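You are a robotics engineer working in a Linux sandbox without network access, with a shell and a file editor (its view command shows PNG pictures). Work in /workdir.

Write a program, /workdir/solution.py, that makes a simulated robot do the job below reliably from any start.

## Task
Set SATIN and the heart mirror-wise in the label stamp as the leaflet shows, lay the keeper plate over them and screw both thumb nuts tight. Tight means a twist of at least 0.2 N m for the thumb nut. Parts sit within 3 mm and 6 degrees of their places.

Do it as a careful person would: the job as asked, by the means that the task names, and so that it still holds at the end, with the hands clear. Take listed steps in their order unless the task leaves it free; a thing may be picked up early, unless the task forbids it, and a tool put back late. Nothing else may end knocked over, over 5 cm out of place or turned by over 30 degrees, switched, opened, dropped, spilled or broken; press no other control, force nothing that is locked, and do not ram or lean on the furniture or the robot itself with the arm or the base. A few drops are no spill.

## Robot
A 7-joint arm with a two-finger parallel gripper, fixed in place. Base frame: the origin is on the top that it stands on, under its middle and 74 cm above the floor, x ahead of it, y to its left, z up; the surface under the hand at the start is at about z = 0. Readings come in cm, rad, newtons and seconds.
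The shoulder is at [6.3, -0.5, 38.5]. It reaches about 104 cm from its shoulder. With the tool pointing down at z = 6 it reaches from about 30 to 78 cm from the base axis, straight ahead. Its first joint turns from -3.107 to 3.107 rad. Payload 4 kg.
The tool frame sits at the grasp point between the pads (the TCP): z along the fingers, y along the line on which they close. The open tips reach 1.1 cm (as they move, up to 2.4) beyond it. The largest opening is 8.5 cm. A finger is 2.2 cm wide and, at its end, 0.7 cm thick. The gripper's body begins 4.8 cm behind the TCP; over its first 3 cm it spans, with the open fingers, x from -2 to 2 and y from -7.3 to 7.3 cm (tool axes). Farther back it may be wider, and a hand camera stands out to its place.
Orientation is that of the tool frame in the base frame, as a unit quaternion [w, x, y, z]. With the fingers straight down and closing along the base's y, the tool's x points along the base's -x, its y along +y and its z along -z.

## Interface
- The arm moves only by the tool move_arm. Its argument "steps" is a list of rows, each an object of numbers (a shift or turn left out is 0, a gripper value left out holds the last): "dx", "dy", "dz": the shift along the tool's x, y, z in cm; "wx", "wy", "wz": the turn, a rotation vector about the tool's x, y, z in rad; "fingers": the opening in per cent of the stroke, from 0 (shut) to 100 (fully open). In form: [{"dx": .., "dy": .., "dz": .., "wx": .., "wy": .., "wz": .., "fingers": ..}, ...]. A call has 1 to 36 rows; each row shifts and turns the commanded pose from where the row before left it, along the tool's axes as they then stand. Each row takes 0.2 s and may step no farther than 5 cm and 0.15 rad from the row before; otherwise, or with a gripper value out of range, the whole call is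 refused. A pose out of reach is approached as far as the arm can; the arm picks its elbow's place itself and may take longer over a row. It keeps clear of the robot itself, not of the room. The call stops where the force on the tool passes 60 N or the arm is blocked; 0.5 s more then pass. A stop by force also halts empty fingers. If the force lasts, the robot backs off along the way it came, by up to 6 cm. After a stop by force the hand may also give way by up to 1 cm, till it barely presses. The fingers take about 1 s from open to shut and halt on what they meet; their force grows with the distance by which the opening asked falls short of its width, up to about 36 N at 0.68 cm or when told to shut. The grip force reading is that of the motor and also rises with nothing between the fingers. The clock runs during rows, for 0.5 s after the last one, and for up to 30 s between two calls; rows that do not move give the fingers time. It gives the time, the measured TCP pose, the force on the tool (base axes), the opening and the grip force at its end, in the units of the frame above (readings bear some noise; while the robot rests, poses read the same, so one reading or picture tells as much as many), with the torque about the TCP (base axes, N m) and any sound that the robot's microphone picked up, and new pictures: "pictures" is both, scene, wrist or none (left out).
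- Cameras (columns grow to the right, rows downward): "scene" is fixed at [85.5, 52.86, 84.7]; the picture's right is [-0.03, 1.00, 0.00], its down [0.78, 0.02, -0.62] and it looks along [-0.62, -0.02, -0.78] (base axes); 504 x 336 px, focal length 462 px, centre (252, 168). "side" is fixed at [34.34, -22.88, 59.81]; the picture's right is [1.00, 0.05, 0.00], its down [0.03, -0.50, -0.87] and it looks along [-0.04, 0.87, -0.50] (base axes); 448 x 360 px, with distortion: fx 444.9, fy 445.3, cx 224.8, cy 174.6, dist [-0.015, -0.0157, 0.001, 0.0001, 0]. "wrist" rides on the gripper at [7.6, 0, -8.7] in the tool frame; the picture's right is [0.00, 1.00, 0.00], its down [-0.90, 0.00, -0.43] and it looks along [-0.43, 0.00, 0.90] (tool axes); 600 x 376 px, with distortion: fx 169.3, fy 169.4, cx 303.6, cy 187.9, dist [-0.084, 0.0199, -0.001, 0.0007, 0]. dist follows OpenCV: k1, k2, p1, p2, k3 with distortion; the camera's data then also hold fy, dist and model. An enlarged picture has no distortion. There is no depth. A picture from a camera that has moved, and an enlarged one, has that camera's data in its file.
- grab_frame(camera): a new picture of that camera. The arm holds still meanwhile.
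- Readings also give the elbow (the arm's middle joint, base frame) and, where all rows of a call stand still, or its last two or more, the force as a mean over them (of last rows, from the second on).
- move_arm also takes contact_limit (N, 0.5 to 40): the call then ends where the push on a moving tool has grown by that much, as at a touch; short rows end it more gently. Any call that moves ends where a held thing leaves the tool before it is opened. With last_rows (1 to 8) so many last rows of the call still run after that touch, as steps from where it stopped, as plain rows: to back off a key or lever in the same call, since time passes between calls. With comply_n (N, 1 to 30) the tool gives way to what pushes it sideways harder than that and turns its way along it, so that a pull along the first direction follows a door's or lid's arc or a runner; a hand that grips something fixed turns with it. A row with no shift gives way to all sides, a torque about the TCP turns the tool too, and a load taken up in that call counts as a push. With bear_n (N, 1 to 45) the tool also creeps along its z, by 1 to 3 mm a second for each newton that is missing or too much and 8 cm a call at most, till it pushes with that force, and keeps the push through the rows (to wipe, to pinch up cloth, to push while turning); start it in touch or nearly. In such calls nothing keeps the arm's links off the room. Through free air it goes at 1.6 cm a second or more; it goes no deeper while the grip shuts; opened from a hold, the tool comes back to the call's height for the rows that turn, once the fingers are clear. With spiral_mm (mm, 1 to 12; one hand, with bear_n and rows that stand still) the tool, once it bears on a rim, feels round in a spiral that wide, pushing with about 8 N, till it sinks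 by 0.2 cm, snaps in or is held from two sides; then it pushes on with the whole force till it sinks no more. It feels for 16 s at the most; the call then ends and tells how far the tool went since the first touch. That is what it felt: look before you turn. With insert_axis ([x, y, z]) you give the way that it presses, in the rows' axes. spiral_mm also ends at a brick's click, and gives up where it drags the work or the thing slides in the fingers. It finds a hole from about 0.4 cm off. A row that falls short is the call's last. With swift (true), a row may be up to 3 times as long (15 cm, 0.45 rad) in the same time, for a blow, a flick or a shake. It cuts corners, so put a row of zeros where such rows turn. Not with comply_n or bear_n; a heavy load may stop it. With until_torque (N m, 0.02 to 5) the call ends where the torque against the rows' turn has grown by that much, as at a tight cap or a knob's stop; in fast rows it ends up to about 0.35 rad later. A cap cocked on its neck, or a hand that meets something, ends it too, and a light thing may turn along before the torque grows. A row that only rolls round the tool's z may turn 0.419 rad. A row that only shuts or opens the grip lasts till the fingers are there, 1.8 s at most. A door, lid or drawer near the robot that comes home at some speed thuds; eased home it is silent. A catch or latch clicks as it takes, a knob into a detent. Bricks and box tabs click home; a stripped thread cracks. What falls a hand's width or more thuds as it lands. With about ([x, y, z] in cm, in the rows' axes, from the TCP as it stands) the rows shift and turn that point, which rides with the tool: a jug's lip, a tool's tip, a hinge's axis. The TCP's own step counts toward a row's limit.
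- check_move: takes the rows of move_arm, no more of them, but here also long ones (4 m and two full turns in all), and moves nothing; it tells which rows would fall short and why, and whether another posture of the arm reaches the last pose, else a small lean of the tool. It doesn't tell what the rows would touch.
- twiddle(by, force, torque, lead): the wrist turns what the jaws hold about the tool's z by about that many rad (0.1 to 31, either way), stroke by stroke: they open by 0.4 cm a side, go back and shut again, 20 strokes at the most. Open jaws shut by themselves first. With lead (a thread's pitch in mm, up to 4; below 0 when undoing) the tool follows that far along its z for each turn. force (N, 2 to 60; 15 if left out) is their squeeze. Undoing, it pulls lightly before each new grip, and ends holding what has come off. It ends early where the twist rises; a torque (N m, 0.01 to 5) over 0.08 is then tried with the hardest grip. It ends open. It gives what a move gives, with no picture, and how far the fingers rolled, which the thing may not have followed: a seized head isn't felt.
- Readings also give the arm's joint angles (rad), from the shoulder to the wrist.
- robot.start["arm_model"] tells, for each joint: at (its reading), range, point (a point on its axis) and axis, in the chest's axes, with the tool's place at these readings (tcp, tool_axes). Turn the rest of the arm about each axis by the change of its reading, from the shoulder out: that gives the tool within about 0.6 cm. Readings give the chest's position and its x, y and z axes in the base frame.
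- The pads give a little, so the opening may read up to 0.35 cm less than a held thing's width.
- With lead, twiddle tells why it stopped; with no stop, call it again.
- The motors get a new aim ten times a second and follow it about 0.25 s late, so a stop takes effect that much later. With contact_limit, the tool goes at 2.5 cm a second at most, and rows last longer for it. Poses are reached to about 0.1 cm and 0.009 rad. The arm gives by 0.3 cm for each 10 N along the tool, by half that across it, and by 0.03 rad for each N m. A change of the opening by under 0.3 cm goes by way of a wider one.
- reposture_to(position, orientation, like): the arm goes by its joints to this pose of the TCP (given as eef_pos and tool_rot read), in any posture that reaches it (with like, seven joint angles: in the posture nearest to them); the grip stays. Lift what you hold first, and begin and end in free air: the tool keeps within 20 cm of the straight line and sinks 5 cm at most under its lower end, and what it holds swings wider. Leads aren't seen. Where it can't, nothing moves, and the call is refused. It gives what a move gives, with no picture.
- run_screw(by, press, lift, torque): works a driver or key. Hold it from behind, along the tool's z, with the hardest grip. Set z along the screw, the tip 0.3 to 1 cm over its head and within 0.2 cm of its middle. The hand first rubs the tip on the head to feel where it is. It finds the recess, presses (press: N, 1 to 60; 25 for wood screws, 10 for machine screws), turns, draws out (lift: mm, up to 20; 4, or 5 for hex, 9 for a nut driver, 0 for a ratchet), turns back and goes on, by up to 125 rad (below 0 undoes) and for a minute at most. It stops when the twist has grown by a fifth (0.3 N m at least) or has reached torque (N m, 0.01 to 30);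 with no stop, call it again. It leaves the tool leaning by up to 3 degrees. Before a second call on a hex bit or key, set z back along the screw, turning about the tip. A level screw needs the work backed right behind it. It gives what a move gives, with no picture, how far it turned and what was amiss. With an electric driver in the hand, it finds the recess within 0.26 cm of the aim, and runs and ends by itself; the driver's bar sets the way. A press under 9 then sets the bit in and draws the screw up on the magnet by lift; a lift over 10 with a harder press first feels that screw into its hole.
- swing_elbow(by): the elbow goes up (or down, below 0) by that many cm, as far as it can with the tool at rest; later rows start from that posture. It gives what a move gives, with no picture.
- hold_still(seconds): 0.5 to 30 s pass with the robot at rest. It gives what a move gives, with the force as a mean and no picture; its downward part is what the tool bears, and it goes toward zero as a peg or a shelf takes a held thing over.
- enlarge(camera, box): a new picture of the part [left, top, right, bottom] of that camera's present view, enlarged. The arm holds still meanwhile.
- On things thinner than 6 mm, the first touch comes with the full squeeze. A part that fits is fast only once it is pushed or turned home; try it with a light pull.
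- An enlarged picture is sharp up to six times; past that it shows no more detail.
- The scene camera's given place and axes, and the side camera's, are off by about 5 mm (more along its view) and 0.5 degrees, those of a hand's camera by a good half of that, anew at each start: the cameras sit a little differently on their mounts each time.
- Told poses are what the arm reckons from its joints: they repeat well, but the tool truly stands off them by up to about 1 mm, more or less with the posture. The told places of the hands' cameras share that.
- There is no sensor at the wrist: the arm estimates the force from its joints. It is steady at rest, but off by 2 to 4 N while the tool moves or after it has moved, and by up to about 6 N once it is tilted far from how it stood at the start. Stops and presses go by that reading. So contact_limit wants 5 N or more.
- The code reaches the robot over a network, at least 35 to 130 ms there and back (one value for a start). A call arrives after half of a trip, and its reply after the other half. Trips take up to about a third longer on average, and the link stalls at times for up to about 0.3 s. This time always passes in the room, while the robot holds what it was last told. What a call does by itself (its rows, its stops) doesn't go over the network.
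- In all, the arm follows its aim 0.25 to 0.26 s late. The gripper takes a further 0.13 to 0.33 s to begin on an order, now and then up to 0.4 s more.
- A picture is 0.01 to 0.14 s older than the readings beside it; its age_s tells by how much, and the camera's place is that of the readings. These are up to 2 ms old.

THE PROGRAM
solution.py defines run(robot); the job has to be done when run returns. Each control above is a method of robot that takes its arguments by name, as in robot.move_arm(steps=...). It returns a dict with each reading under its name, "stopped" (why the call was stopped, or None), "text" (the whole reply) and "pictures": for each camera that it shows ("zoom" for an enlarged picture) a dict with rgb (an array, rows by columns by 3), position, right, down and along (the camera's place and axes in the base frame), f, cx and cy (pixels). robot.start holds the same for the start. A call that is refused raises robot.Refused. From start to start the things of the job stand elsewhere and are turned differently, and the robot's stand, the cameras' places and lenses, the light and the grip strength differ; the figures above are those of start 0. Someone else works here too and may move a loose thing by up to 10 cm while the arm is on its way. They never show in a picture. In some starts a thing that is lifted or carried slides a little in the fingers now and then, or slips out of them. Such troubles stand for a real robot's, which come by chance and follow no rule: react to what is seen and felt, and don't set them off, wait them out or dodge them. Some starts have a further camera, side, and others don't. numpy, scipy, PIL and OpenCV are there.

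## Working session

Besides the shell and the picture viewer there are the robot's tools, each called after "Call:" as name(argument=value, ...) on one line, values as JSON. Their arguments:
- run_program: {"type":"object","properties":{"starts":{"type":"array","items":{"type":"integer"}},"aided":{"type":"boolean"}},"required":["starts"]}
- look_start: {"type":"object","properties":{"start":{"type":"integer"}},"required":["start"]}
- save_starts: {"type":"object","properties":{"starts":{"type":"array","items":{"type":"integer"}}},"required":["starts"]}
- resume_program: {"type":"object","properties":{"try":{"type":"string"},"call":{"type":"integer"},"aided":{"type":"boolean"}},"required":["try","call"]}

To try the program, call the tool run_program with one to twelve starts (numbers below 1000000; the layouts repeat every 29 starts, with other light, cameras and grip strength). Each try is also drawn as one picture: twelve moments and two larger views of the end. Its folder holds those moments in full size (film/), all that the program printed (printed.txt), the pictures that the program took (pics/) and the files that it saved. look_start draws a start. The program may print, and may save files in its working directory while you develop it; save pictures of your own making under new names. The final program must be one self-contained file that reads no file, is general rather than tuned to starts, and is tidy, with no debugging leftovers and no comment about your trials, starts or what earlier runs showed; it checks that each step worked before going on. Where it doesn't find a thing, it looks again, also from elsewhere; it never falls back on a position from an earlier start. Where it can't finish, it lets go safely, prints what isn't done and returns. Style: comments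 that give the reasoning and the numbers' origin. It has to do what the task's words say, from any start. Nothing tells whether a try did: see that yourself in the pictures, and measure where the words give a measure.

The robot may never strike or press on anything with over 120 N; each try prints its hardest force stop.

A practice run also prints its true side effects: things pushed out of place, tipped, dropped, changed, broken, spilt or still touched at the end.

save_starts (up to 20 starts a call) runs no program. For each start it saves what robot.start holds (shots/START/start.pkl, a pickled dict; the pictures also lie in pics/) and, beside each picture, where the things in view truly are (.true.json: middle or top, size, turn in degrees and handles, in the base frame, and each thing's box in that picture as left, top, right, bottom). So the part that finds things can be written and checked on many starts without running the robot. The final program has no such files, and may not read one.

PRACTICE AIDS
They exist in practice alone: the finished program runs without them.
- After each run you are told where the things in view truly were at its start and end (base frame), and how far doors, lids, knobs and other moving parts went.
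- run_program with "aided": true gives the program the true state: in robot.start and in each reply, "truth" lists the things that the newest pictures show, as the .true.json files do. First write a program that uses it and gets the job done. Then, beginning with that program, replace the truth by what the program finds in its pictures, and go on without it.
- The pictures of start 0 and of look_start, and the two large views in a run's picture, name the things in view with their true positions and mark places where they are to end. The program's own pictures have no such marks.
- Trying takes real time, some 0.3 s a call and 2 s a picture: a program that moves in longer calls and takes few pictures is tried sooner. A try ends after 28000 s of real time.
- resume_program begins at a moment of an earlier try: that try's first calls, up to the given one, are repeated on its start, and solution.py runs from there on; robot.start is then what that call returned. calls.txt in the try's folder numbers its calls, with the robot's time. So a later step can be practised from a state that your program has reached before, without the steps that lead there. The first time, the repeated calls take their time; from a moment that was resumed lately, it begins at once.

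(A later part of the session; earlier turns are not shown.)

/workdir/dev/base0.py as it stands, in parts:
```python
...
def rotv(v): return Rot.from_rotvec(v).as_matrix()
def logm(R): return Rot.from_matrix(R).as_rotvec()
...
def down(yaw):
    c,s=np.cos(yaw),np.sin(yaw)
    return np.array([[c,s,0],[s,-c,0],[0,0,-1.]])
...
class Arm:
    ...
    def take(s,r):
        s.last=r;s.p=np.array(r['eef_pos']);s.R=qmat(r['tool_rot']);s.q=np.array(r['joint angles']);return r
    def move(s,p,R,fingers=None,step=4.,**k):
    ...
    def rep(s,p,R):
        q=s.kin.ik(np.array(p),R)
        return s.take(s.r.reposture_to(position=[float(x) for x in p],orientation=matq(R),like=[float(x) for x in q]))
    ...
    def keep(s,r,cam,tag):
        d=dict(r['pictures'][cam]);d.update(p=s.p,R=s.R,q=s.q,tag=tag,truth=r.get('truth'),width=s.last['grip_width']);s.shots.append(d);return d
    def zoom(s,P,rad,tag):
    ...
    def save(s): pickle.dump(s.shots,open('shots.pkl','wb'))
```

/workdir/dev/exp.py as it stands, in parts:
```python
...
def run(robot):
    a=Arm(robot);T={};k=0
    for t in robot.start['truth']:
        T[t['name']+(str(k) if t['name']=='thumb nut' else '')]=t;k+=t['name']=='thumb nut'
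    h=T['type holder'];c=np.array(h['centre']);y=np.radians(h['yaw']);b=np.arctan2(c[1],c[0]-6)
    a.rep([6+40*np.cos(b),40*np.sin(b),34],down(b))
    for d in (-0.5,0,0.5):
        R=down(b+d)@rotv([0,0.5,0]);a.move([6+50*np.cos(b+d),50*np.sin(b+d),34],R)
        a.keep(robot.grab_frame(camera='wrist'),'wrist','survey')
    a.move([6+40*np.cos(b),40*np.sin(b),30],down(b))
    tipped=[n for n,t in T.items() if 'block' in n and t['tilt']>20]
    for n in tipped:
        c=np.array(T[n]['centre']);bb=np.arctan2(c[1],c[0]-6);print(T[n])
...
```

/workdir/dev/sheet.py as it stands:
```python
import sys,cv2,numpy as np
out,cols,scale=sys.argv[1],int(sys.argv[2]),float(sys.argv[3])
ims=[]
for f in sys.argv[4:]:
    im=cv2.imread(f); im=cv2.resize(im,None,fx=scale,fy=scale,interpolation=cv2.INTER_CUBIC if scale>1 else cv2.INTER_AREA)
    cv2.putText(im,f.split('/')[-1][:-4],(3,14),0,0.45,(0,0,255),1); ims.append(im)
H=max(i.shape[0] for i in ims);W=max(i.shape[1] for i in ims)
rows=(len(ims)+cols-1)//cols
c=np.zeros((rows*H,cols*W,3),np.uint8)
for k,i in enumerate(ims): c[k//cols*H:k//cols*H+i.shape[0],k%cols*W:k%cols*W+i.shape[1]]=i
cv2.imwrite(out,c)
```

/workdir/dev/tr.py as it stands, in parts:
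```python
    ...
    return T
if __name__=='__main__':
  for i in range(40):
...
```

View /workdir/dev/a.png

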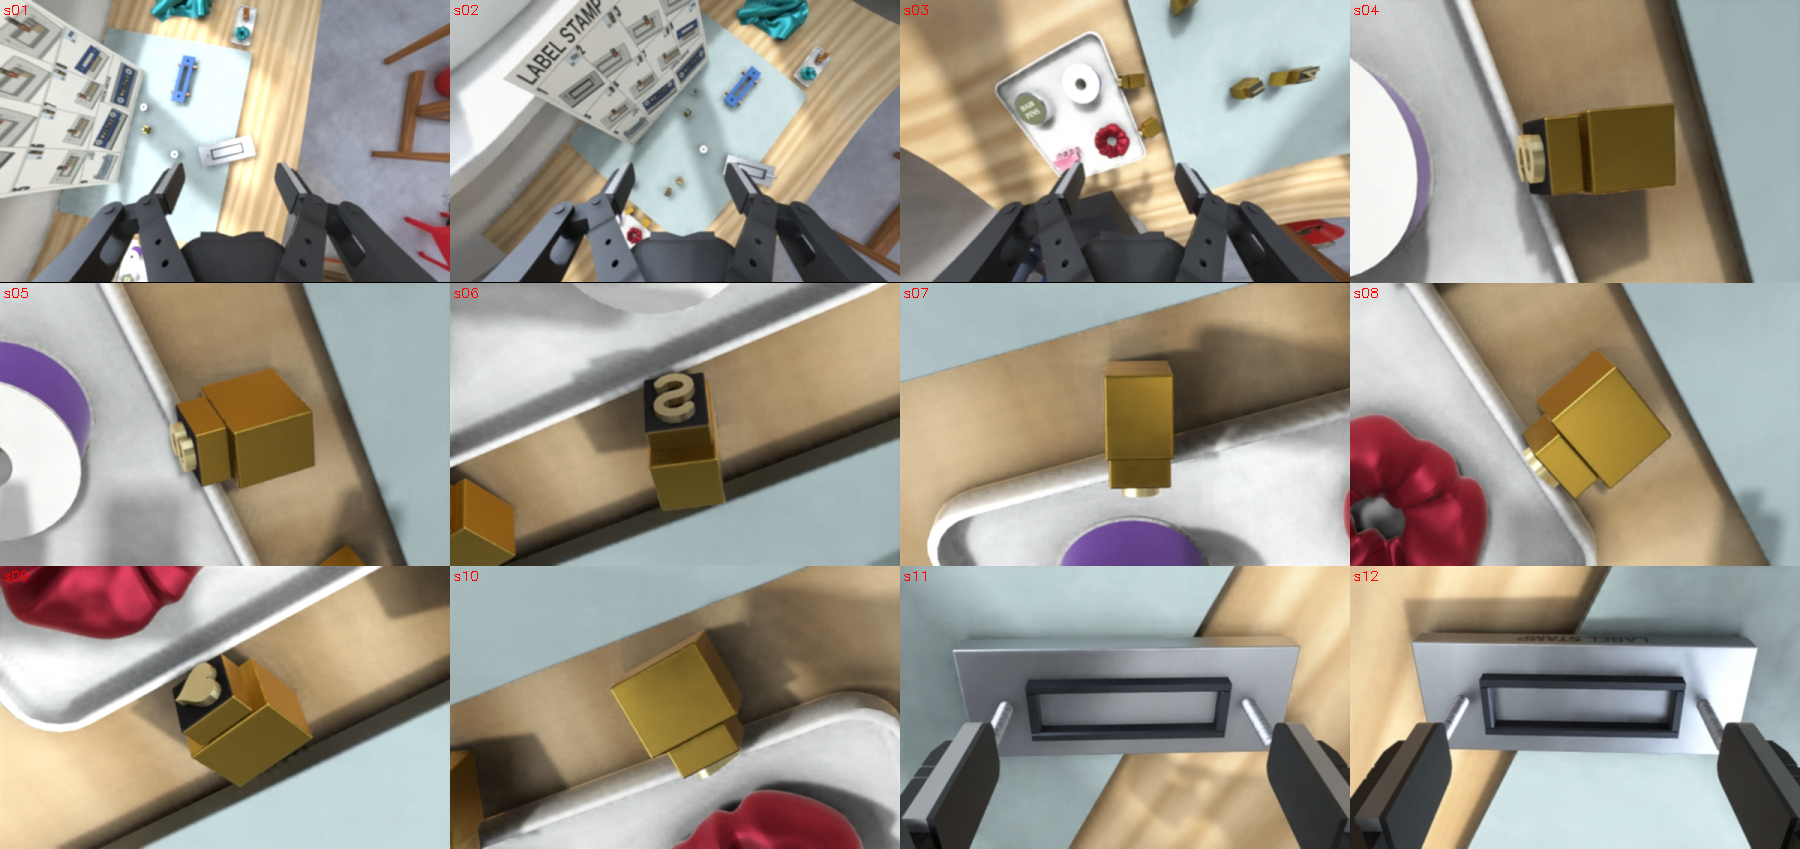

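```bash
cd /workdir; mkdir -p src; python3 - <<'E'
import pickle,numpy as np,cv2
from scipy.spatial.transform import Rotation as Rot
for i in (0,1,2,3,29,30):
    s=pickle.load(open(f'shots/{i}/start.pkl','rb'));w=s['pictures']['wrist'];m=s['arm_model']
    R=np.array(m['tool_axes']).T;p=np.array(s['eef_pos'])
    Rc=np.array([w['right'],w['down'],w['along']]).T
    print(i,np.round(R.T@(w['position']-p),2),np.round(R.T@Rc,4).ravel(),w['f'],w['cx'],w['cy'],w['dist'])
S=pickle.load(open('runs/005_start0/shots.pkl','rb'))
for s in S[::4]: print(np.round(s['R'].T@(s['position']-s['p']),2))
S=pickle.load(open('runs/007_start6/shots.pkl','rb'))
a=cv2.resize(S[5]['rgb'][10:130,230:370],None,fx=5,fy=5,interpolation=cv2.INTER_CUBIC)
b=cv2.resize(S[5]['rgb'][250:370,230:370],None,fx=5,fy=5,interpolation=cv2.INTER_CUBIC)
c=cv2.resize(S[3]['rgb'][130:250,110:250],None,fx=5,fy=5,interpolation=cv2.INTER_CUBIC)
im=np.hstack([a,b,c])[:,:,::-1];im=(255*(im/255.)**0.6).astype(np.uint8)
cv2.imwrite('dev/a.png',cv2.resize(im,None,fx=.75,fy=.75,interpolation=cv2.INTER_AREA))
E
```

```text
0 [ 7.46 -0.07 -8.73] [-0.000e+00 -9.027e-01 -4.303e-01  1.000e+00  3.000e-04 -9.000e-04
  1.000e-03 -4.303e-01  9.027e-01] 169.3 303.6 187.9 [-0.084   0.0199 -0.001   0.0007  0.    ]
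1 [ 7.5   0.09 -8.7 ] [ 3.000e-04 -9.024e-01 -4.309e-01  1.000e+00 -1.000e-04  9.000e-04
 -9.000e-04 -4.309e-01  9.024e-01] 169.3 303.6 187.9 [-0.084   0.0199 -0.001   0.0007  0.    ]
2 [ 7.77 -0.01 -8.71] [ 5.000e-04 -9.026e-01 -4.304e-01  1.000e+00  3.000e-04  5.000e-04
 -3.000e-04 -4.304e-01  9.026e-01] 169.3 303.6 187.9 [-0.084   0.0199 -0.001   0.0007  0.    ]
3 [ 7.85  0.06 -8.72] [ 2.000e-04 -9.027e-01 -4.303e-01  1.000e+00  2.000e-04 -3.000e-04
  5.000e-04 -4.303e-01  9.027e-01] 169.3 303.6 187.9 [-0.084   0.0199 -0.001   0.0007  0.    ]
29 [ 7.64  0.16 -8.72] [ 5.000e-04 -9.028e-01 -4.299e-01  1.000e+00  1.100e-03 -1.100e-03
  1.500e-03 -4.299e-01  9.028e-01] 169.3 303.6 187.9 [-0.084   0.0199 -0.001   0.0007  0.    ]
30 [ 7.48  0.04 -8.74] [ 7.000e-04 -9.032e-01 -4.292e-01  1.000e+00  6.000e-04  4.000e-04
 -1.000e-04 -4.292e-01  9.032e-01] 169.3 303.6 187.9 [-0.084   0.0199 -0.001   0.0007  0.    ]
[ 7.64  0.17 -8.71]
[ 7.57 -0.15 -8.71]
[ 7.68 -0.2  -8.71]
[ 7.64  0.18 -8.74]
[ 7.68  0.18 -8.71]
```

View /workdir/dev/a.png

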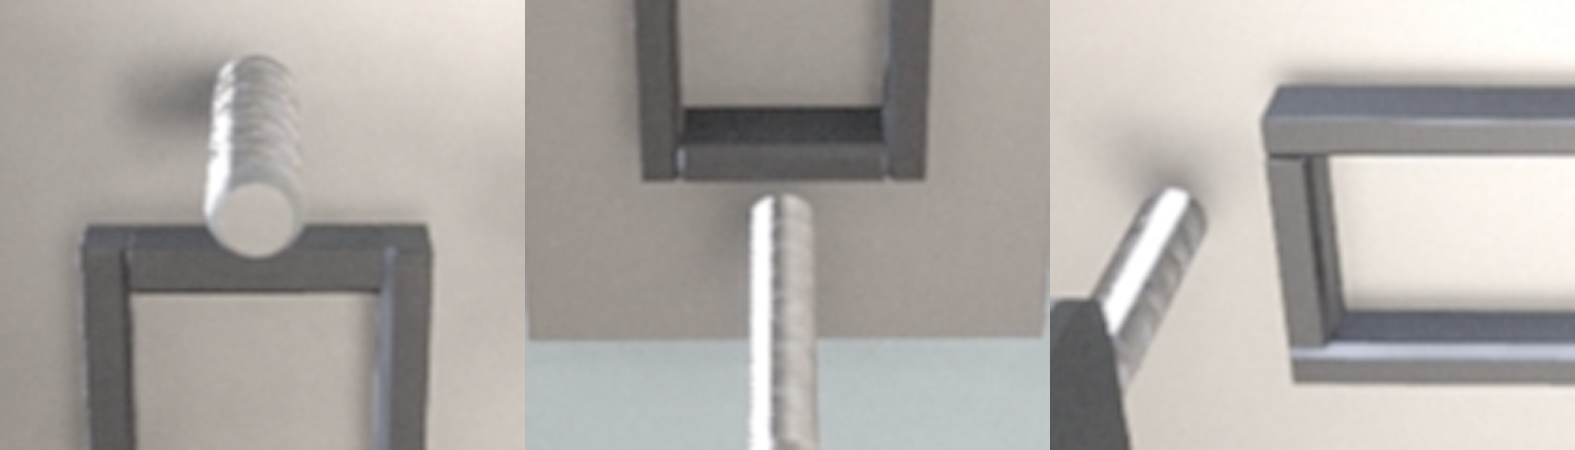

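```bash
cd /workdir; python3 - <<'E'
import pickle,numpy as np,cv2
ims=[]
for i in range(0,16):
    s=pickle.load(open(f'shots/{i}/start.pkl','rb'));w=s['pictures']['wrist']
    im=cv2.resize(w['rgb'][200:270,215:275,::-1],None,fx=3,fy=3,interpolation=cv2.INTER_CUBIC)
    cv2.line(im,(0,48),(180,48),(0,0,255));cv2.line(im,(105,0),(105,210),(0,0,255));ims.append(im)
cv2.imwrite('dev/a.png',np.vstack([np.hstack(ims[:8]),np.hstack(ims[8:])]))
for run in ('005_start0','007_start6'):
  S=pickle.load(open(f'runs/{run}/shots.pkl','rb'))
  from scipy.spatial.transform import Rotation as Rot
  M=np.array([[0,1,0],[-.9027,0,-.4302],[-.4302,0,.9027]]).T
  for s in S[::2]:
    Rc=np.array([s['right'],s['down'],s['along']]).T
    print(np.round(s['position']-s['p']-s['R']@[7.6,0,-8.7],2),np.round(Rot.from_matrix(Rc@(s['R']@M).T).as_rotvec(),4))
E
```

```text
[ 0.17 -0.05  0.01] [-0.0001 -0.0003  0.0015]
[ 0.13 -0.05  0.02] [-0.0012  0.0002 -0.0014]
[ 0.12 -0.09  0.01] [ 0.0009 -0.0006 -0.0005]
[ 0.2  -0.08  0.01] [-0.0015  0.0011  0.0001]
[ 0.19 -0.11  0.01] [-0.0007 -0.0008  0.0006]
[ 0.19 -0.05  0.03] [-0.0006 -0.0001  0.0004]
[ 0.18 -0.05  0.04] [-0.0006 -0.0001  0.0004]
[ 0.16 -0.06  0.  ] [-0.001  -0.0001 -0.    ]
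[ 0.19 -0.01  0.04] [ 0.0001 -0.0007  0.0021]
[ 0.16 -0.01  0.04] [ 0.0003 -0.0008  0.0014]
[ 0.03 -0.17  0.08] [-0.0007 -0.0001 -0.0012]
[ 0.04 -0.12  0.06] [ 0.0016  0.0007 -0.0011]
[-0.04 -0.14  0.02] [-0.0002  0.0006 -0.0007]
[-0.02 -0.15  0.04] [-0.0008  0.0013 -0.0008]
[-0.01 -0.15  0.03] [-0.0008  0.0012 -0.0006]
[-0.04 -0.18 -0.09] [-0.0007  0.      0.0002]
[ 0.02 -0.14  0.01] [-0.0008  0.0001 -0.0016]
[ 0.   -0.13 -0.  ] [-0.0005  0.002  -0.0019]
[ 0.05 -0.18  0.03] [-0.0011  0.0007 -0.0014]
[-0.06 -0.18  0.03] [ 0.0005 -0.0001  0.0006]
[ 0.02 -0.2   0.07] [-0.0006  0.     -0.0002]
[ 0.02 -0.2   0.08] [-0.0004 -0.0001 -0.0003]
```

View /workdir/dev/a.png

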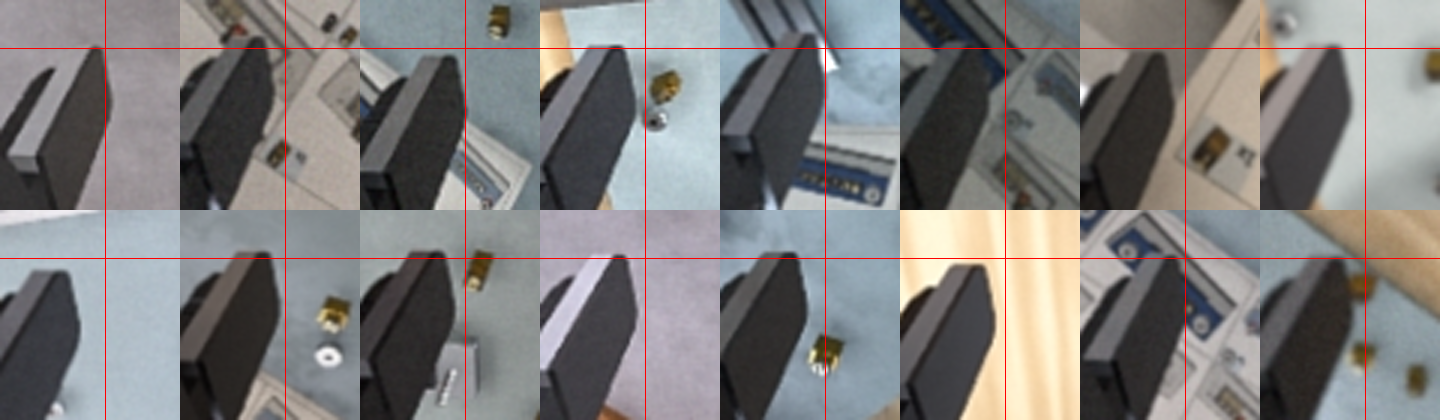

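```bash
cd /workdir; cat > src/a_geometry.py <<'E'
# ---------------------------------------------------------------- geometry
# A pose is a 4 x 4 matrix in the base frame; lengths are in cm, angles in rad.

X, Y, Z = np.eye(3)


def vec(*numbers):
    return np.array(numbers, float)


def unit(v):
    return v / max(np.linalg.norm(v), 1e-9)


def rot(rotation_vector):
    return cv2.Rodrigues(np.asarray(rotation_vector, float))[0]


def rotvec(R):
    return Rotation.from_matrix(R).as_rotvec()


def pose(R=None, p=(0, 0, 0)):
    T = np.eye(4)
    if R is not None:
        T[:3, :3] = R
    T[:3, 3] = p
    return T


def shift(x=0.0, y=0.0, z=0.0):
    return pose(p=(x, y, z))


def turn(rotation_vector):
    return pose(rot(rotation_vector))


def flat(x, y, z, yaw):
    """The pose of something that stands level."""
    return pose(rot(Z * yaw), (x, y, z))


def inv(T):
    return pose(T[:3, :3].T, -T[:3, :3].T @ T[:3, 3])


def apply(T, points):
    return np.asarray(points, float) @ T[:3, :3].T + T[:3, 3]


def nudge(T, twist):
    """T shifted by twist[:3] and turned by twist[3:], both in its own axes."""
    return T @ pose(rot(twist[3:]), twist[:3])


def twist_between(A, B):
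    """The twist for which nudge(A, twist) is B."""
    D = inv(A) @ B
    return np.r_[D[:3, 3], rotvec(D[:3, :3])]


def gap(A, B):
    return float(np.linalg.norm(A[:3, 3] - B[:3, 3]))


def angle(a, b):
    return float(np.arccos(np.clip(unit(a) @ unit(b), -1, 1)))


def swing(a, b):
    """The smallest rotation that takes direction a to direction b."""
    axis = np.cross(a, b)
    if np.linalg.norm(axis) < 1e-9:
        axis = np.cross(a, X if abs(unit(a)[0]) < 0.9 else Y)
    return rot(unit(axis) * angle(a, b))


def wrap(a):
    return (a + np.pi) % (2 * np.pi) - np.pi


def yaw_of(T):
    return float(np.arctan2(T[1, 0], T[0, 0]))


def box(centre, half):
    """A solid box: its pose and its half sizes."""
    return pose(p=centre), vec(*half)


def moved_boxes(T, boxes):
    return [(T @ B, half) for B, half in boxes]


def corners(solid):
    B, half = solid
    return apply(B, np.array(list(itertools.product((-1, 1), repeat=3))) * half)


def hidden_by(boxes, points, eye):
    """Which points have one of the boxes between them and the eye."""
    hidden = np.zeros(len(points), bool)
    for B, half in boxes:
        start = (points - B[:3, 3]) @ B[:3, :3]
        way = (eye - B[:3, 3]) @ B[:3, :3] - start
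        way[np.abs(way) < 1e-9] = 1e-9
        a, b = (-half - start) / way, (half - start) / way
        enter, leave = np.minimum(a, b).max(1), np.maximum(a, b).min(1)
        hidden |= (leave > np.maximum(enter, 0)) & (enter < 1)
    return hidden


def distance_to(boxes, points):
    """Each point's distance from the nearest box, below 0 inside one."""
    nearest = np.full(len(points), np.inf)
    for B, half in boxes:
        q = np.abs((points - B[:3, 3]) @ B[:3, :3]) - half
        d = np.linalg.norm(np.maximum(q, 0), axis=1) + np.minimum(q.max(1), 0)
        nearest = np.minimum(nearest, d)
    return nearest


E
cat > src/c_fit.py <<'E'
# ---------------------------------------------------------------- edge fitting
# Steel and brass go from white to nearly black with the angle of view, so parts
# are placed by their edges, whichever side of an edge is the brighter one.

class Shape:
    """A part's edges as points with tangents, and the solids that may hide them."""

    def __init__(self, spacing):
        self.spacing = spacing
        self.points, self.tangents = np.zeros((0, 3)), np.zeros((0, 3))
        self.boxes, self.posts = [], []

    def _add(self, points, tangents):
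        self.points = np.vstack([self.points, points])
        self.tangents = np.vstack([self.tangents, tangents])

    def line(self, a, b, spacing=None):
        a, b = vec(*a), vec(*b)
        n = max(2, round(np.linalg.norm(b - a) / (spacing or self.spacing)))
        share = (np.arange(n)[:, None] + 1) / (n + 1)
        self._add(a + share * (b - a), np.tile(unit(b - a), (n, 1)))

    def rectangle(self, hx, hy, z, spacing=None):
        ring = [(hx, hy, z), (-hx, hy, z), (-hx, -hy, z), (hx, -hy, z)]
        for i in range(4):
            self.line(ring[i - 1], ring[i], spacing)

    def circle(self, x, radius, z, n):
        a = (np.arange(n) + 0.5) * 2 * np.pi / n
        c, s, zero = np.cos(a), np.sin(a), np.zeros(n)
        self._add(np.c_[x + radius * c, radius * s, z + zero], np.c_[-s, c, zero])

    def cuboid(self, hx, hy, z0, z1, spacing=None, solid=True):
        self.rectangle(hx, hy, z0, spacing)
        self.rectangle(hx, hy, z1, spacing)
        for sx, sy in itertools.product((-1, 1), repeat=2):
            self.line((sx * hx, sy * hy, z0), (sx * hx, sy * hy, z1), spacing)
        if solid:
            self.boxes.append(box((0, 0, (z0 + z1) / 2), (hx, hy, (z1 - z0) / 2)))

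    def edges(self, eye):
        """The points, their tangents and which of them show, for an eye in the part's frame."""
        points, tangents = [self.points], [self.tangents]
        solids = [(B, half - 0.004) for B, half in self.boxes]
        for x, radius, z0, z1 in self.posts:
            toward = eye[:2] - (x, 0)
            facing = np.arctan2(toward[1], toward[0])
            # A round post's outline is where the line of sight grazes it.
            graze = np.arccos(min(1.0, radius / max(np.linalg.norm(toward), 1e-6)))
            for a in (facing - graze, facing + graze):
                z = np.linspace(z0, z1, 10)[1:-1]
                points.append(np.c_[x + radius * np.cos(a) + 0 * z, radius * np.sin(a) + 0 * z, z])
                tangents.append(np.tile(Z, (len(z), 1)))
            for k in range(3):  # three crossed slabs stand in for its round body
                solids.append((flat(x, 0, (z0 + z1) / 2, facing + (k + 0.5) * np.pi / 3),
                               vec(0.85 * radius, 0.49 * radius, (z1 - z0) / 2 - 0.004)))
        points, tangents = np.vstack(points), np.vstack(tangents)
        return points, tangents, ~hidden_by(solids, points, eye)


class View:
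    """A picture with its camera's pose and the boxes that stand in its way."""

    def __init__(self, picture, camera, screens=()):
        self.rgb = np.ascontiguousarray(picture["rgb"])
        self.f, self.cx, self.cy = picture["f"], picture["cx"] - 0.5, picture["cy"] - 0.5
        self.dist = picture.get("dist")
        self.camera, self.screens = camera, list(screens)
        self.height, self.width = self.rgb.shape[:2]
        # The square root lifts the edges of dark faces to those of bright ones.
        self.tone = cv2.GaussianBlur(16 * np.sqrt(self.rgb.astype(np.float32)), (0, 0), 0.8)

    @property
    def eye(self):
        return self.camera[:3, 3]

    def project(self, points):
        """Pixels of points, and whether they lie in the picture."""
        local = apply(inv(self.camera), points)
        xy = local[..., :2] / np.maximum(local[..., 2:], 1e-3)
        ahead = local[..., 2] > 1
        if self.dist is not None:
            xy, ahead = distort(xy, self.dist), ahead & ((xy ** 2).sum(-1) < 5)
        u = xy * self.f + (self.cx, self.cy)
        inside = (u > 2).all(-1) & (u[..., 0] < self.width - 3) & (u[..., 1] < self.height - 3)
        return u, inside & ahead

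    def rays(self, pixels):
        xy = (np.asarray(pixels, float).reshape(-1, 2) - (self.cx, self.cy)) / self.f
        if self.dist is not None:
            xy = cv2.undistortPoints(xy[:, None], np.eye(3), np.asarray(self.dist, float))[:, 0]
        d = np.c_[xy, np.ones(len(xy))] @ self.camera[:3, :3].T
        return d / np.linalg.norm(d, axis=1)[:, None]

    def on_plane(self, pixels, z):
        d = self.rays(pixels)
        return self.eye + d * ((z - self.eye[2]) / np.minimum(d[:, 2], -1e-3))[:, None]

    def sees(self, points):
        return self.project(points)[1] & ~hidden_by(self.screens, points, self.eye)

    def scale(self, point):
        """Pixels per cm at that point."""
        return self.f / max(apply(inv(self.camera), point)[2], 1.0)

    def plan(self, T, xs, ys):
        """The picture laid on the x-y plane of pose T, and where that plane is in sight."""
        gx, gy = np.meshgrid(xs, ys)
        points = apply(T, np.stack([gx, gy, 0 * gx], -1))
        seen = self.sees(points.reshape(-1, 3)).reshape(gx.shape)
        return sample(self.rgb, self.project(points)[0]).astype(np.float32), seen


def distort(xy, dist):
    k1, k2, p1, p2, k3 = dist
    x, y = xy[..., 0], xy[..., 1]
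    r2 = np.minimum(x * x + y * y, 25)
    radial = 1 + r2 * (k1 + r2 * (k2 + r2 * k3))
    return np.stack([x * radial + 2 * p1 * x * y + p2 * (r2 + 2 * x * x),
                     y * radial + 2 * p2 * x * y + p1 * (r2 + 2 * y * y)], -1)


def sample(image, pixels):
    """The image's values at a two-dimensional array of pixel positions."""
    return cv2.remap(image, np.clip(pixels, -9, 9999).astype(np.float32), None,
                     cv2.INTER_LINEAR, borderMode=cv2.BORDER_REPLICATE)


def outline(shape, T, view, screens=()):
    """The shape's edges that show in a view: their indices, points, pixels and normals."""
    points, tangents, shown = shape.edges(apply(inv(T), view.eye))
    points, tangents = apply(T, points), tangents @ T[:3, :3].T
    u, inside = view.project(points)
    along = view.project(points + 0.01 * tangents)[0] - u
    length = np.linalg.norm(along, axis=1)
    # An edge seen nearly end on has no clear direction in the picture.
    shown &= inside & (length > 0.0025 * view.scale(T[:3, 3]))
    index = np.flatnonzero(shown)
    index = index[~hidden_by(view.screens + list(screens), points[index], view.eye)]
    normals = np.c_[-along[index, 1], along[index, 0]] / length[index, None]
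    return index, points[index], u[index], normals


def edge_profiles(view, u, normals, reach):
    """The strength of edges across each normal, from -reach to reach pixels."""
    steps = np.arange(-reach - 1, reach + 2)[None, :, None]
    line = u[:, None] + steps * normals[:, None]
    side = np.c_[-normals[:, 1], normals[:, 0]][:, None]
    tone = sum(sample(view.tone, line + k * side) for k in (-1.5, 0, 1.5)) / 3
    return np.linalg.norm(tone[:, 2:] - tone[:, :-2], axis=2) / 2


def nearest_edges(view, u, normals, reach):
    """For each point the offset in pixels of the likeliest edge, and a weight from 0 to 1."""
    g = edge_profiles(view, u, normals, reach + 1)
    before, here, after = g[:, :-2], g[:, 1:-1], g[:, 2:]
    offsets = np.arange(-reach, reach + 1)
    # Grain alone gives peaks of up to about 2.5; a plain edge gives 10 and more.
    strength = np.where((here >= before) & (here > after) & (here > 2.5), here, 0)
    best = np.argmax(np.sqrt(strength) * np.exp(-(offsets / reach) ** 2), axis=1)
    a, b, c = (part[np.arange(len(u)), best] for part in (before, here, after))
    fraction = np.clip(0.5 * (a - c) / np.minimum(a - 2 * b + c, -1e-6), -0.5, 0.5)
    return offsets[best] + fraction, np.minimum(strength[np.arange(len(u)), best] / 12, 1)


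def edge_terms(shape, T, view, reach_cm, screens=()):
    """One view's part in a least-squares step: the offsets to close, their weights, and how
    they change with a twist of the part and with a twist of the camera."""
    _, points, u, normals = outline(shape, T, view, screens)
    if len(u) < 6:
        return np.zeros(0), np.zeros(0), np.zeros((0, 6)), np.zeros((0, 6))
    reach = int(np.clip(round(reach_cm * view.scale(T[:3, 3])), 2, 30))
    offset, weight = nearest_edges(view, u, normals, reach)
    weight = weight / (1 + (offset / max(0.35 * reach, 0.7)) ** 2) ** 2
    c = apply(inv(view.camera), points)
    m = view.f / c[:, 2:] * np.c_[normals, -(normals * c[:, :2]).sum(1) / c[:, 2]]
    in_part = m @ view.camera[:3, :3].T @ T[:3, :3]
    by_part = np.c_[in_part, np.cross(apply(inv(T), points), in_part)]
    # Neighbouring points err together, so each counts as good to 1.5 pixels only.
    return offset, weight / 1.5 ** 2, by_part, -np.c_[m, np.cross(c, m)]


def fit(shape, T, views, spread, reaches=(0.2, 0.1, 0.06, 0.04, 0.03), screens=(), prior=None):
    """The pose near T at which the shape's edges lie on the pictures'. spread tells how far it
    may be from prior (else from T), as a twist; reaches how far each round looks, in cm."""
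    prior = T if prior is None else prior
    stiffness = np.diag(1 / np.square(spread))
    for reach in reaches:
        A, b = stiffness.copy(), stiffness @ twist_between(T, prior)
        for view in views:
            offset, weight, J, _ = edge_terms(shape, T, view, reach, screens)
            A += J.T @ (J * weight[:, None])
            b += J.T @ (offset * weight)
        T = nudge(T, np.linalg.solve(A, b))
    return T


def support(shape, T, views, screens=()):
    """The share of the shape's visible edges that the pictures bear out, from 0 to 1."""
    marks = []
    for view in views:
        _, _, u, normals = outline(shape, T, view, screens)
        if len(u) >= 6:
            offset, weight = nearest_edges(view, u, normals, 3)
            marks.append(np.minimum(2 * weight, 1) * np.exp(-(offset / 1.6) ** 2))
    marks = np.concatenate(marks) if marks else []
    return float(np.sum(marks) / max(len(marks), 25))


def snap(shape, T, view, reach_cm, turns=(np.zeros(3),), screens=()):
    """A first, rough fit: T turned by the best of turns and slid across the line of sight."""
    scale = view.scale(T[:3, 3])
    stride = max(1.0, reach_cm * scale / 14)
    grid = np.arange(-reach_cm * scale, reach_cm * scale + 0.1, stride)
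    slides = np.stack(np.meshgrid(grid, grid), -1).reshape(-1, 2)
    tone = cv2.GaussianBlur(view.tone, (0, 0), 0.6 * stride)
    gx, gy = (cv2.Sobel(tone, cv2.CV_32F, *order) * stride / 8 for order in ((1, 0), (0, 1)))
    tensor = np.dstack([(gx * gx).sum(2), (gx * gy).sum(2), (gy * gy).sum(2)])
    best, best_mark = T, -1.0
    for rotation in turns:
        turned = T @ turn(rotation)
        _, _, u, n = outline(shape, turned, view, screens)
        if len(u) < 6:
            continue
        t = sample(tensor, slides[:, None] + u[None])
        across = t[..., 0] * n[:, 0] ** 2 + 2 * t[..., 1] * n[:, 0] * n[:, 1] + t[..., 2] * n[:, 1] ** 2
        total = t[..., 0] + t[..., 2]
        # Count an edge by how well it lines up, and a strong one little more than a weak one.
        marks = ((across / (total + 1e-3)) ** 3 * np.sqrt(total / (total + 150))).mean(1)
        if marks.max() > best_mark:
            best_mark = marks.max()
            slide = view.camera[:3, :2] @ slides[marks.argmax()] / scale
            best = pose(p=slide) @ turned
    return best


E
cat > dev/head.py <<'E'
import itertools

import cv2
import numpy as np
from scipy.spatial.transform import Rotation

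E
cat > dev/measure.py <<'E'
import pickle,sys
for f in ('dev/head.py','src/a_geometry.py','src/c_fit.py'): exec(open(f).read())
from scipy.optimize import least_squares
M=pose(np.array([[0,1,0],[-.9027,0,-.4302],[-.4302,0,.9027]]).T,(7.6,0,-8.7))
def told(s):
    R=np.array([s['right'],s['down'],s['along']]).T;U,_,V=np.linalg.svd(R);return pose(U@V,s['position'])
def holder(d):
    s=Shape(0.35)
    s.cuboid(d['bx'],d['by'],-d['bz'],0,0.6)
    s.cuboid(d['ox'],d['oy'],0,d['h'],solid=False);s.cuboid(d['ix'],d['iy'],0,d['h'],solid=False)
    for k in (-1,1):
        s.boxes+= [box((0,k*(d['oy']+d['iy'])/2,d['h']/2),(d['ox'],(d['oy']-d['iy'])/2,d['h']/2)),box((k*(d['ox']+d['ix'])/2,0,d['h']/2),((d['ox']-d['ix'])/2,d['oy'],d['h']/2))]
        s.posts.append((k*d['sx'],d['sr'],0,d['sh']));s.circle(k*d['sx'],d['st'],d['sh'],14)
    return s
def block(d):
    s=Shape(0.15);s.cuboid(d['kx'],d['ky'],0,d['kz']);s.cuboid(d['hx'],d['hy'],d['kz'],d['hz']);return s
def keeper(d):
    s=Shape(0.4);s.cuboid(d['px'],d['py'],-d['pz'],0,solid=False);s.cuboid(d['wx'],d['wy'],-d['pz'],0,solid=False)
    for k in (-1,1):
        s.circle(k*d['qx'],d['qr'],0,20)
        s.boxes+=[box((0,k*(d['py']+d['wy'])/2,-d['pz']/2),(d['px'],(d['py']-d['wy'])/2,d['pz']/2)),box((k*(d['px']+d['wx'])/2,0,-d['pz']/2),((d['px']-d['wx'])/2,d['py'],d['pz']/2))]
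    return s
def nut(d):
    s=Shape(0.2);s.circle(0,d['nt'],d['nz'],48);s.circle(0,d['nh'],d['nz'],32);s.circle(0,d['nr'],0,48);s.posts.append((0,d['nr'],0,d['nz']));return s
D=dict(bx=9,by=3.5,bz=1.2,ox=5.35,oy=1.75,h=0.8,ix=4.85,iy=1.25,sx=6.6,sr=0.4,sh=4.2,st=0.36,kx=.8,ky=1.2,kz=2.0,hx=.72,hy=.77,hz=2.85,px=8.6,py=2.3,pz=.5,wx=4.9,wy=.85,qx=6.6,qr=.5,nt=1.22,nh=.42,nr=1.3,nz=1.6)
FING=[box((0,k*5.2,-3),(1.5,1.1,4.4)) for k in(-1,1)]
def draw(shape,T,v,z=1.5):
    im=cv2.resize(v.rgb[:,:,::-1],None,fx=z,fy=z,interpolation=cv2.INTER_CUBIC)
    for u in outline(shape,T,v)[2]: cv2.circle(im,tuple(np.round((u+.5)*z-.5).astype(int)),1,(0,0,255),-1)
    return im
if __name__=='__main__':
  runs=sys.argv[1].split(',');src=sys.argv[2]
  objs=[];views=[]
  for ri,run in enumerate(runs):
    S=pickle.load(open(f'runs/{run}/shots.pkl','rb'));known={}
    for s in S:
        if s.get('dist') is not None or s['tag'] in('leaf','fingers','survey'): continue
        tag=s['tag'];ts=[t for t in s['truth'] if t['name']==tag.rstrip('01')]
        if not ts or (run.startswith('005') and tag=='letter a block'):
            if tag!='holder': continue
            ts=[t for t in s['truth'] if t['name']=='type holder']
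        t=ts[0];c=t['centre'];y=np.radians(t['yaw'])
        if tag not in known:
            known[tag]=len(objs)
            objs.append([holder,flat(c[0],c[1],2.4,y)] if tag=='holder' else [keeper,flat(c[0],c[1],2.9,y)] if 'keeper' in tag else [nut,flat(c[0],c[1],1.2,y)] if 'nut' in tag else [block,flat(c[0],c[1],1.2,y)])
        cam=told(s) if src=='cam' else pose(s['R'],s['p'])@M
        v=View(s,cam,moved_boxes(pose(s['R'],s['p']),FING));v.told=cam;v.run=ri;v.obj=known[tag];views.append(v)
  keys=[k for k in D if k not in('bx',)]
  fix=np.zeros((len(runs),6));ot=np.zeros((len(objs),6));vt=np.zeros((len(views),6))
  for i,v in enumerate(views):
    b,T=objs[v.obj];T2=snap(b(D),T,v,0.6);vt[i,:3]=(T[:3,3]-T2[:3,3])@v.told[:3,:3]
  def unpack(x):
    d=dict(D);d.update(zip(keys,x[:len(keys)]));r=x[len(keys):].reshape(-1,6);return d,r[:len(runs)],r[len(runs):len(runs)+len(objs)],r[len(runs)+len(objs):]
  x=np.r_[[D[k] for k in keys],fix.ravel(),ot.ravel(),vt.ravel()];x0=x.copy();x0[len(keys):]=0
  sig=np.r_[[0.2]*len(keys),np.tile([.3,.3,.3,.006,.006,.006],len(runs)),np.tile([.3,.3,.1,.002,.002,.03],len(objs)),np.tile([.03,.03,.03,.001,.001,.001],len(views))]
  for it,reach in enumerate([.25,.2,.15,.1,.1,.07,.05,.05,.04,.04,.03,.03,.03]):
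    d,fix,ot,vt=unpack(x);A=np.diag(1/sig**2);g=(x0-x)/sig**2;rs=[]
    shapes={b:b(d) for b in(holder,block,keeper,nut)}
    pert={k:{b:b({**d,k:d[k]+1e-4}) for b in shapes} for k in keys}
    for i,v in enumerate(views):
        b,T=objs[v.obj];T=nudge(T,ot[v.obj]);v.camera=nudge(nudge(v.told,fix[v.run]),vt[i]);sh=shapes[b]
        off,w,Jo,Jc=edge_terms(sh,T,v,reach);idx,P,u,n=outline(sh,T,v)
        J=np.zeros((len(off),len(x)));o=len(keys)
        eye=apply(inv(T),v.eye)
        for j,k in enumerate(keys):
            P2=pert[k][b].edges(eye)[0]
            if len(P2)==len(sh.edges(eye)[0]): J[:,j]=((v.project(apply(T,P2[idx]))[0]-u)*n).sum(1)/1e-4
        J[:,o+6*v.run:o+6*v.run+6]=Jc;o+=6*len(runs);J[:,o+6*v.obj:o+6*v.obj+6]=Jo;o+=6*len(objs);J[:,o+6*i:o+6*i+6]=Jc
        A+=J.T@(J*w[:,None]);g+=J.T@(off*w);rs.append(support(sh,T,[v]))
    x=x+np.linalg.solve(A,g)
  d,fix,ot,vt=unpack(x);sd=np.sqrt(np.diag(np.linalg.inv(A)))
  print({k:(round(float(d[k]),3),round(float(sd[j]),3)) for j,k in enumerate(keys)})
  np.set_printoptions(precision=3,suppress=True,linewidth=200)
  print(np.round(rs,2));print(fix);print(ot);print('view rms',np.sqrt((vt**2).mean(0))*[1,1,1,1e3,1e3,1e3])
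  for i,v in enumerate(views):
    b,T=objs[v.obj];cv2.imwrite(f'/tmp/v{i:02d}.png',draw(b(d),nudge(T,ot[v.obj]),v))
E
time python3 dev/measure.py 005_start0,007_start6 cam; python3 dev/measure.py 005_start0,007_start6 tool | tail -1
```

```text
{'by': (3.493, 0.006), 'bz': (1.264, 0.034), 'ox': (5.386, 0.008), 'oy': (1.737, 0.004), 'h': (0.826, 0.013), 'ix': (4.913, 0.009), 'iy': (1.248, 0.004), 'sx': (6.729, 0.011), 'sr': (0.399, 0.006), 'sh': (4.053, 0.043), 'st': (0.339, 0.01), 'kx': (0.78, 0.003), 'ky': (1.181, 0.003), 'kz': (1.989, 0.012), 'hx': (0.732, 0.002), 'hy': (0.79, 0.003), 'hz': (2.778, 0.013), 'px': (8.609, 0.018), 'py': (2.3, 0.2), 'pz': (0.298, 0.062), 'wx': (4.9, 0.2), 'wy': (0.871, 0.005), 'qx': (6.719, 0.014), 'qr': (0.463, 0.007), 'nt': (1.192, 0.005), 'nh': (0.423, 0.003), 'nr': (1.294, 0.007), 'nz': (1.467, 0.04)}
[0.8  0.79 0.87 0.8  0.78 0.91 0.92 0.9  0.89 0.75 0.81 0.75 0.74 0.82 0.82 0.83 0.88 0.9  0.84 0.81 0.79 0.73 0.75 0.94 0.86 0.83]
[[-0.222 -0.237 -0.333  0.001 -0.002  0.001]
 [ 0.018 -0.186 -0.239  0.007  0.004 -0.002]]
[[-0.029  0.125  0.024 -0.001  0.     0.004]
 [-0.156 -0.146  0.004  0.    -0.    -0.   ]
 [-0.094  0.026 -0.001  0.    -0.     0.003]
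 [ 0.074 -0.241 -0.025 -0.    -0.     0.008]
 [ 0.043 -0.178 -0.007 -0.    -0.     0.001]
 [ 0.149 -0.125 -0.006 -0.    -0.    -0.002]
 [ 0.166  0.132  0.233 -0.    -0.001 -0.005]
 [ 0.002  0.162 -0.052  0.    -0.     0.01 ]
 [ 0.055  0.1   -0.085  0.    -0.    -0.001]
 [ 0.032  0.198 -0.063 -0.    -0.     0.005]
 [-0.031 -0.205  0.039 -0.     0.     0.   ]
 [ 0.094  0.09  -0.088 -0.    -0.    -0.004]]
view rms [0.007 0.012 0.006 0.292 0.177 0.082]
view rms [0.006 0.01  0.004 0.257 0.12  0.097]
real	0m11.412s
user	0m20.553s
sys	0m0.334s
```

```bash
cd /workdir; sed -i "s/py=2.3,pz=.5,wx=4.9,wy=.85,qx=6.6,qr=.5/py=2.301,pz=.5,wx=4.91,wy=.87,qx=6.7,qr=.47/; s/ix=4.85/ix=4.9/; s/sx=6.6/sx=6.7/; s/ox=5.35/ox=5.39/" dev/measure.py; python3 dev/measure.py 005_start0,007_start6 tool | head -1; python3 dev/sheet.py dev/a.png 2 1 /tmp/v01.png /tmp/v14.png /tmp/v21.png /tmp/v24.png
```

```text
{'by': (3.495, 0.006), 'bz': (1.254, 0.034), 'ox': (5.386, 0.008), 'oy': (1.738, 0.004), 'h': (0.832, 0.012), 'ix': (4.92, 0.009), 'iy': (1.25, 0.004), 'sx': (6.735, 0.011), 'sr': (0.4, 0.006), 'sh': (4.042, 0.042), 'st': (0.344, 0.01), 'kx': (0.78, 0.003), 'ky': (1.182, 0.003), 'kz': (1.987, 0.012), 'hx': (0.733, 0.002), 'hy': (0.79, 0.003), 'hz': (2.777, 0.013), 'px': (8.61, 0.028), 'py': (2.296, 0.008), 'pz': (0.398, 0.037), 'wx': (4.933, 0.019), 'wy': (0.874, 0.005), 'qx': (6.721, 0.022), 'qr': (0.463, 0.007), 'nt': (1.193, 0.005), 'nh': (0.423, 0.003), 'nr': (1.295, 0.006), 'nz': (1.472, 0.039)}
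```

View /workdir/dev/a.png

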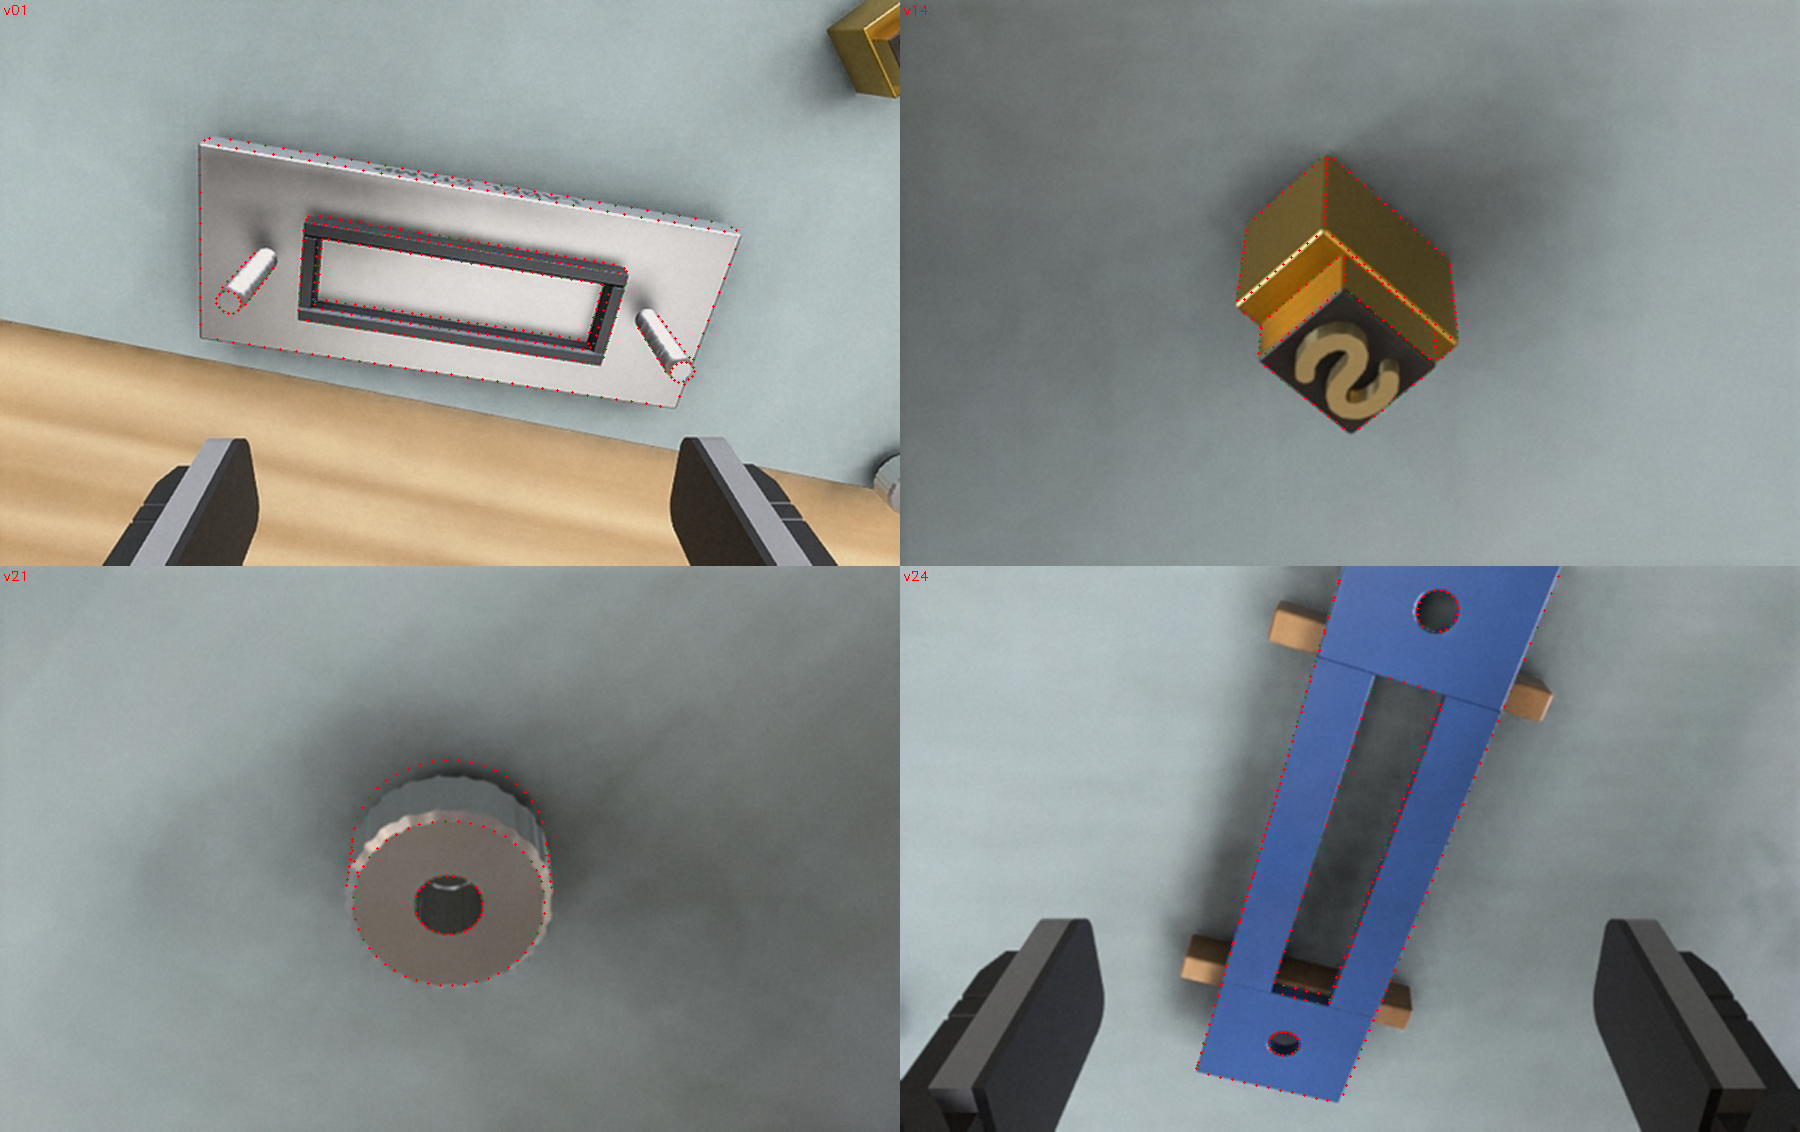

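```bash
cd /workdir; cat > dev/exp.py <<'E'
def run(robot):
    a=Arm(robot);T={t['name']:t for t in robot.start['truth']}
    h=T['type holder'];c=np.array(h['centre']);y=np.radians(h['yaw']);b=np.arctan2(c[1],c[0]-6)
    rel=(y-b+np.pi/2)%np.pi-np.pi/2;y=b+rel
    p=np.array([c[0],c[1],12.]);R=down(y);a.rep(p,R)
    log=[]
    def go(d,n=1,w=(0,0,0),tag='',**k):
        nonlocal p,R
        d=np.array(d,float);w=np.array(w,float);rows=[]
        for i in range(n):
            rows.append(dict(zip(['dx','dy','dz','wx','wy','wz'],map(float,np.r_[R.T@d/n,R.T@w/n]))));p=p+d/n;R=rotv(w/n)@R
        a.take(robot.move_arm(steps=rows,**k));log.append((tag,d,n,np.round(a.p-p,2),np.round(1000*logm(a.R@R.T),0),a.last['clock'],a.last['force']))
    go([0,0,0])
    for i in range(8): go([0.03,0,0],tag='x')
    for i in range(5): go([0,0.04,0],tag='y')
    for d in (0.37,0.61,1.03,1.57,2.21,3.33,4.47): go([d,0,0],tag='big');go([-d,0,0],tag='back')
    for i in range(4): go([0,0,1.0],2,tag='up');go([0,0,-1.0],2,tag='down')
    for i in range(2): go([0,0,-0.5],1,tag='lim',contact_limit=8);go([0.03,0,0],1,tag='lim',contact_limit=8);go([0,0,0.5],1,tag='lim',contact_limit=8)
    for i in range(5): go([0,0,0],1,(0,0,0.003),tag='wz')
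    for i in range(3): go([0.03,0,0],1,tag='comply',comply_n=20)
    open('q.txt','w').write('\n'.join(' '.join(map(str,l)) for l in log))
    a.move([c[0],c[1],5],R);a.take(robot.move_arm(steps=[{'fingers':92},{},{}]));f0=a.last['force']
    a.move([c[0],c[1],3.0],R,contact_limit=8);print(a.last['stopped'],a.p)
    a.take(robot.move_arm(steps=[{'fingers':0}]));print(a.last['grip_width'],a.last['grasp_force'],a.last['force'])
    a.move(a.p+[0,0,1.5],R);a.take(robot.hold_still(seconds=1));print(f0,a.last['force'],a.last['torque'],a.last['grip_width'])
    a.keep(robot.grab_frame(camera='wrist'),'wrist','held');print([t for t in a.shots[-1]['truth'] if 'holder' in t['name']])
    a.move(a.p+[-4,8,0],rotv([0,0,0.7])@R);a.move(a.p-[0,0,1.5],a.R,contact_limit=8);print(a.last['stopped'],a.p)
    a.take(robot.move_arm(steps=[{'fingers':100}]));a.move(a.p+[0,0,10],a.R)
    a.save()
E
cat dev/base0.py dev/exp.py > solution.py
```

```text
(no output)
```

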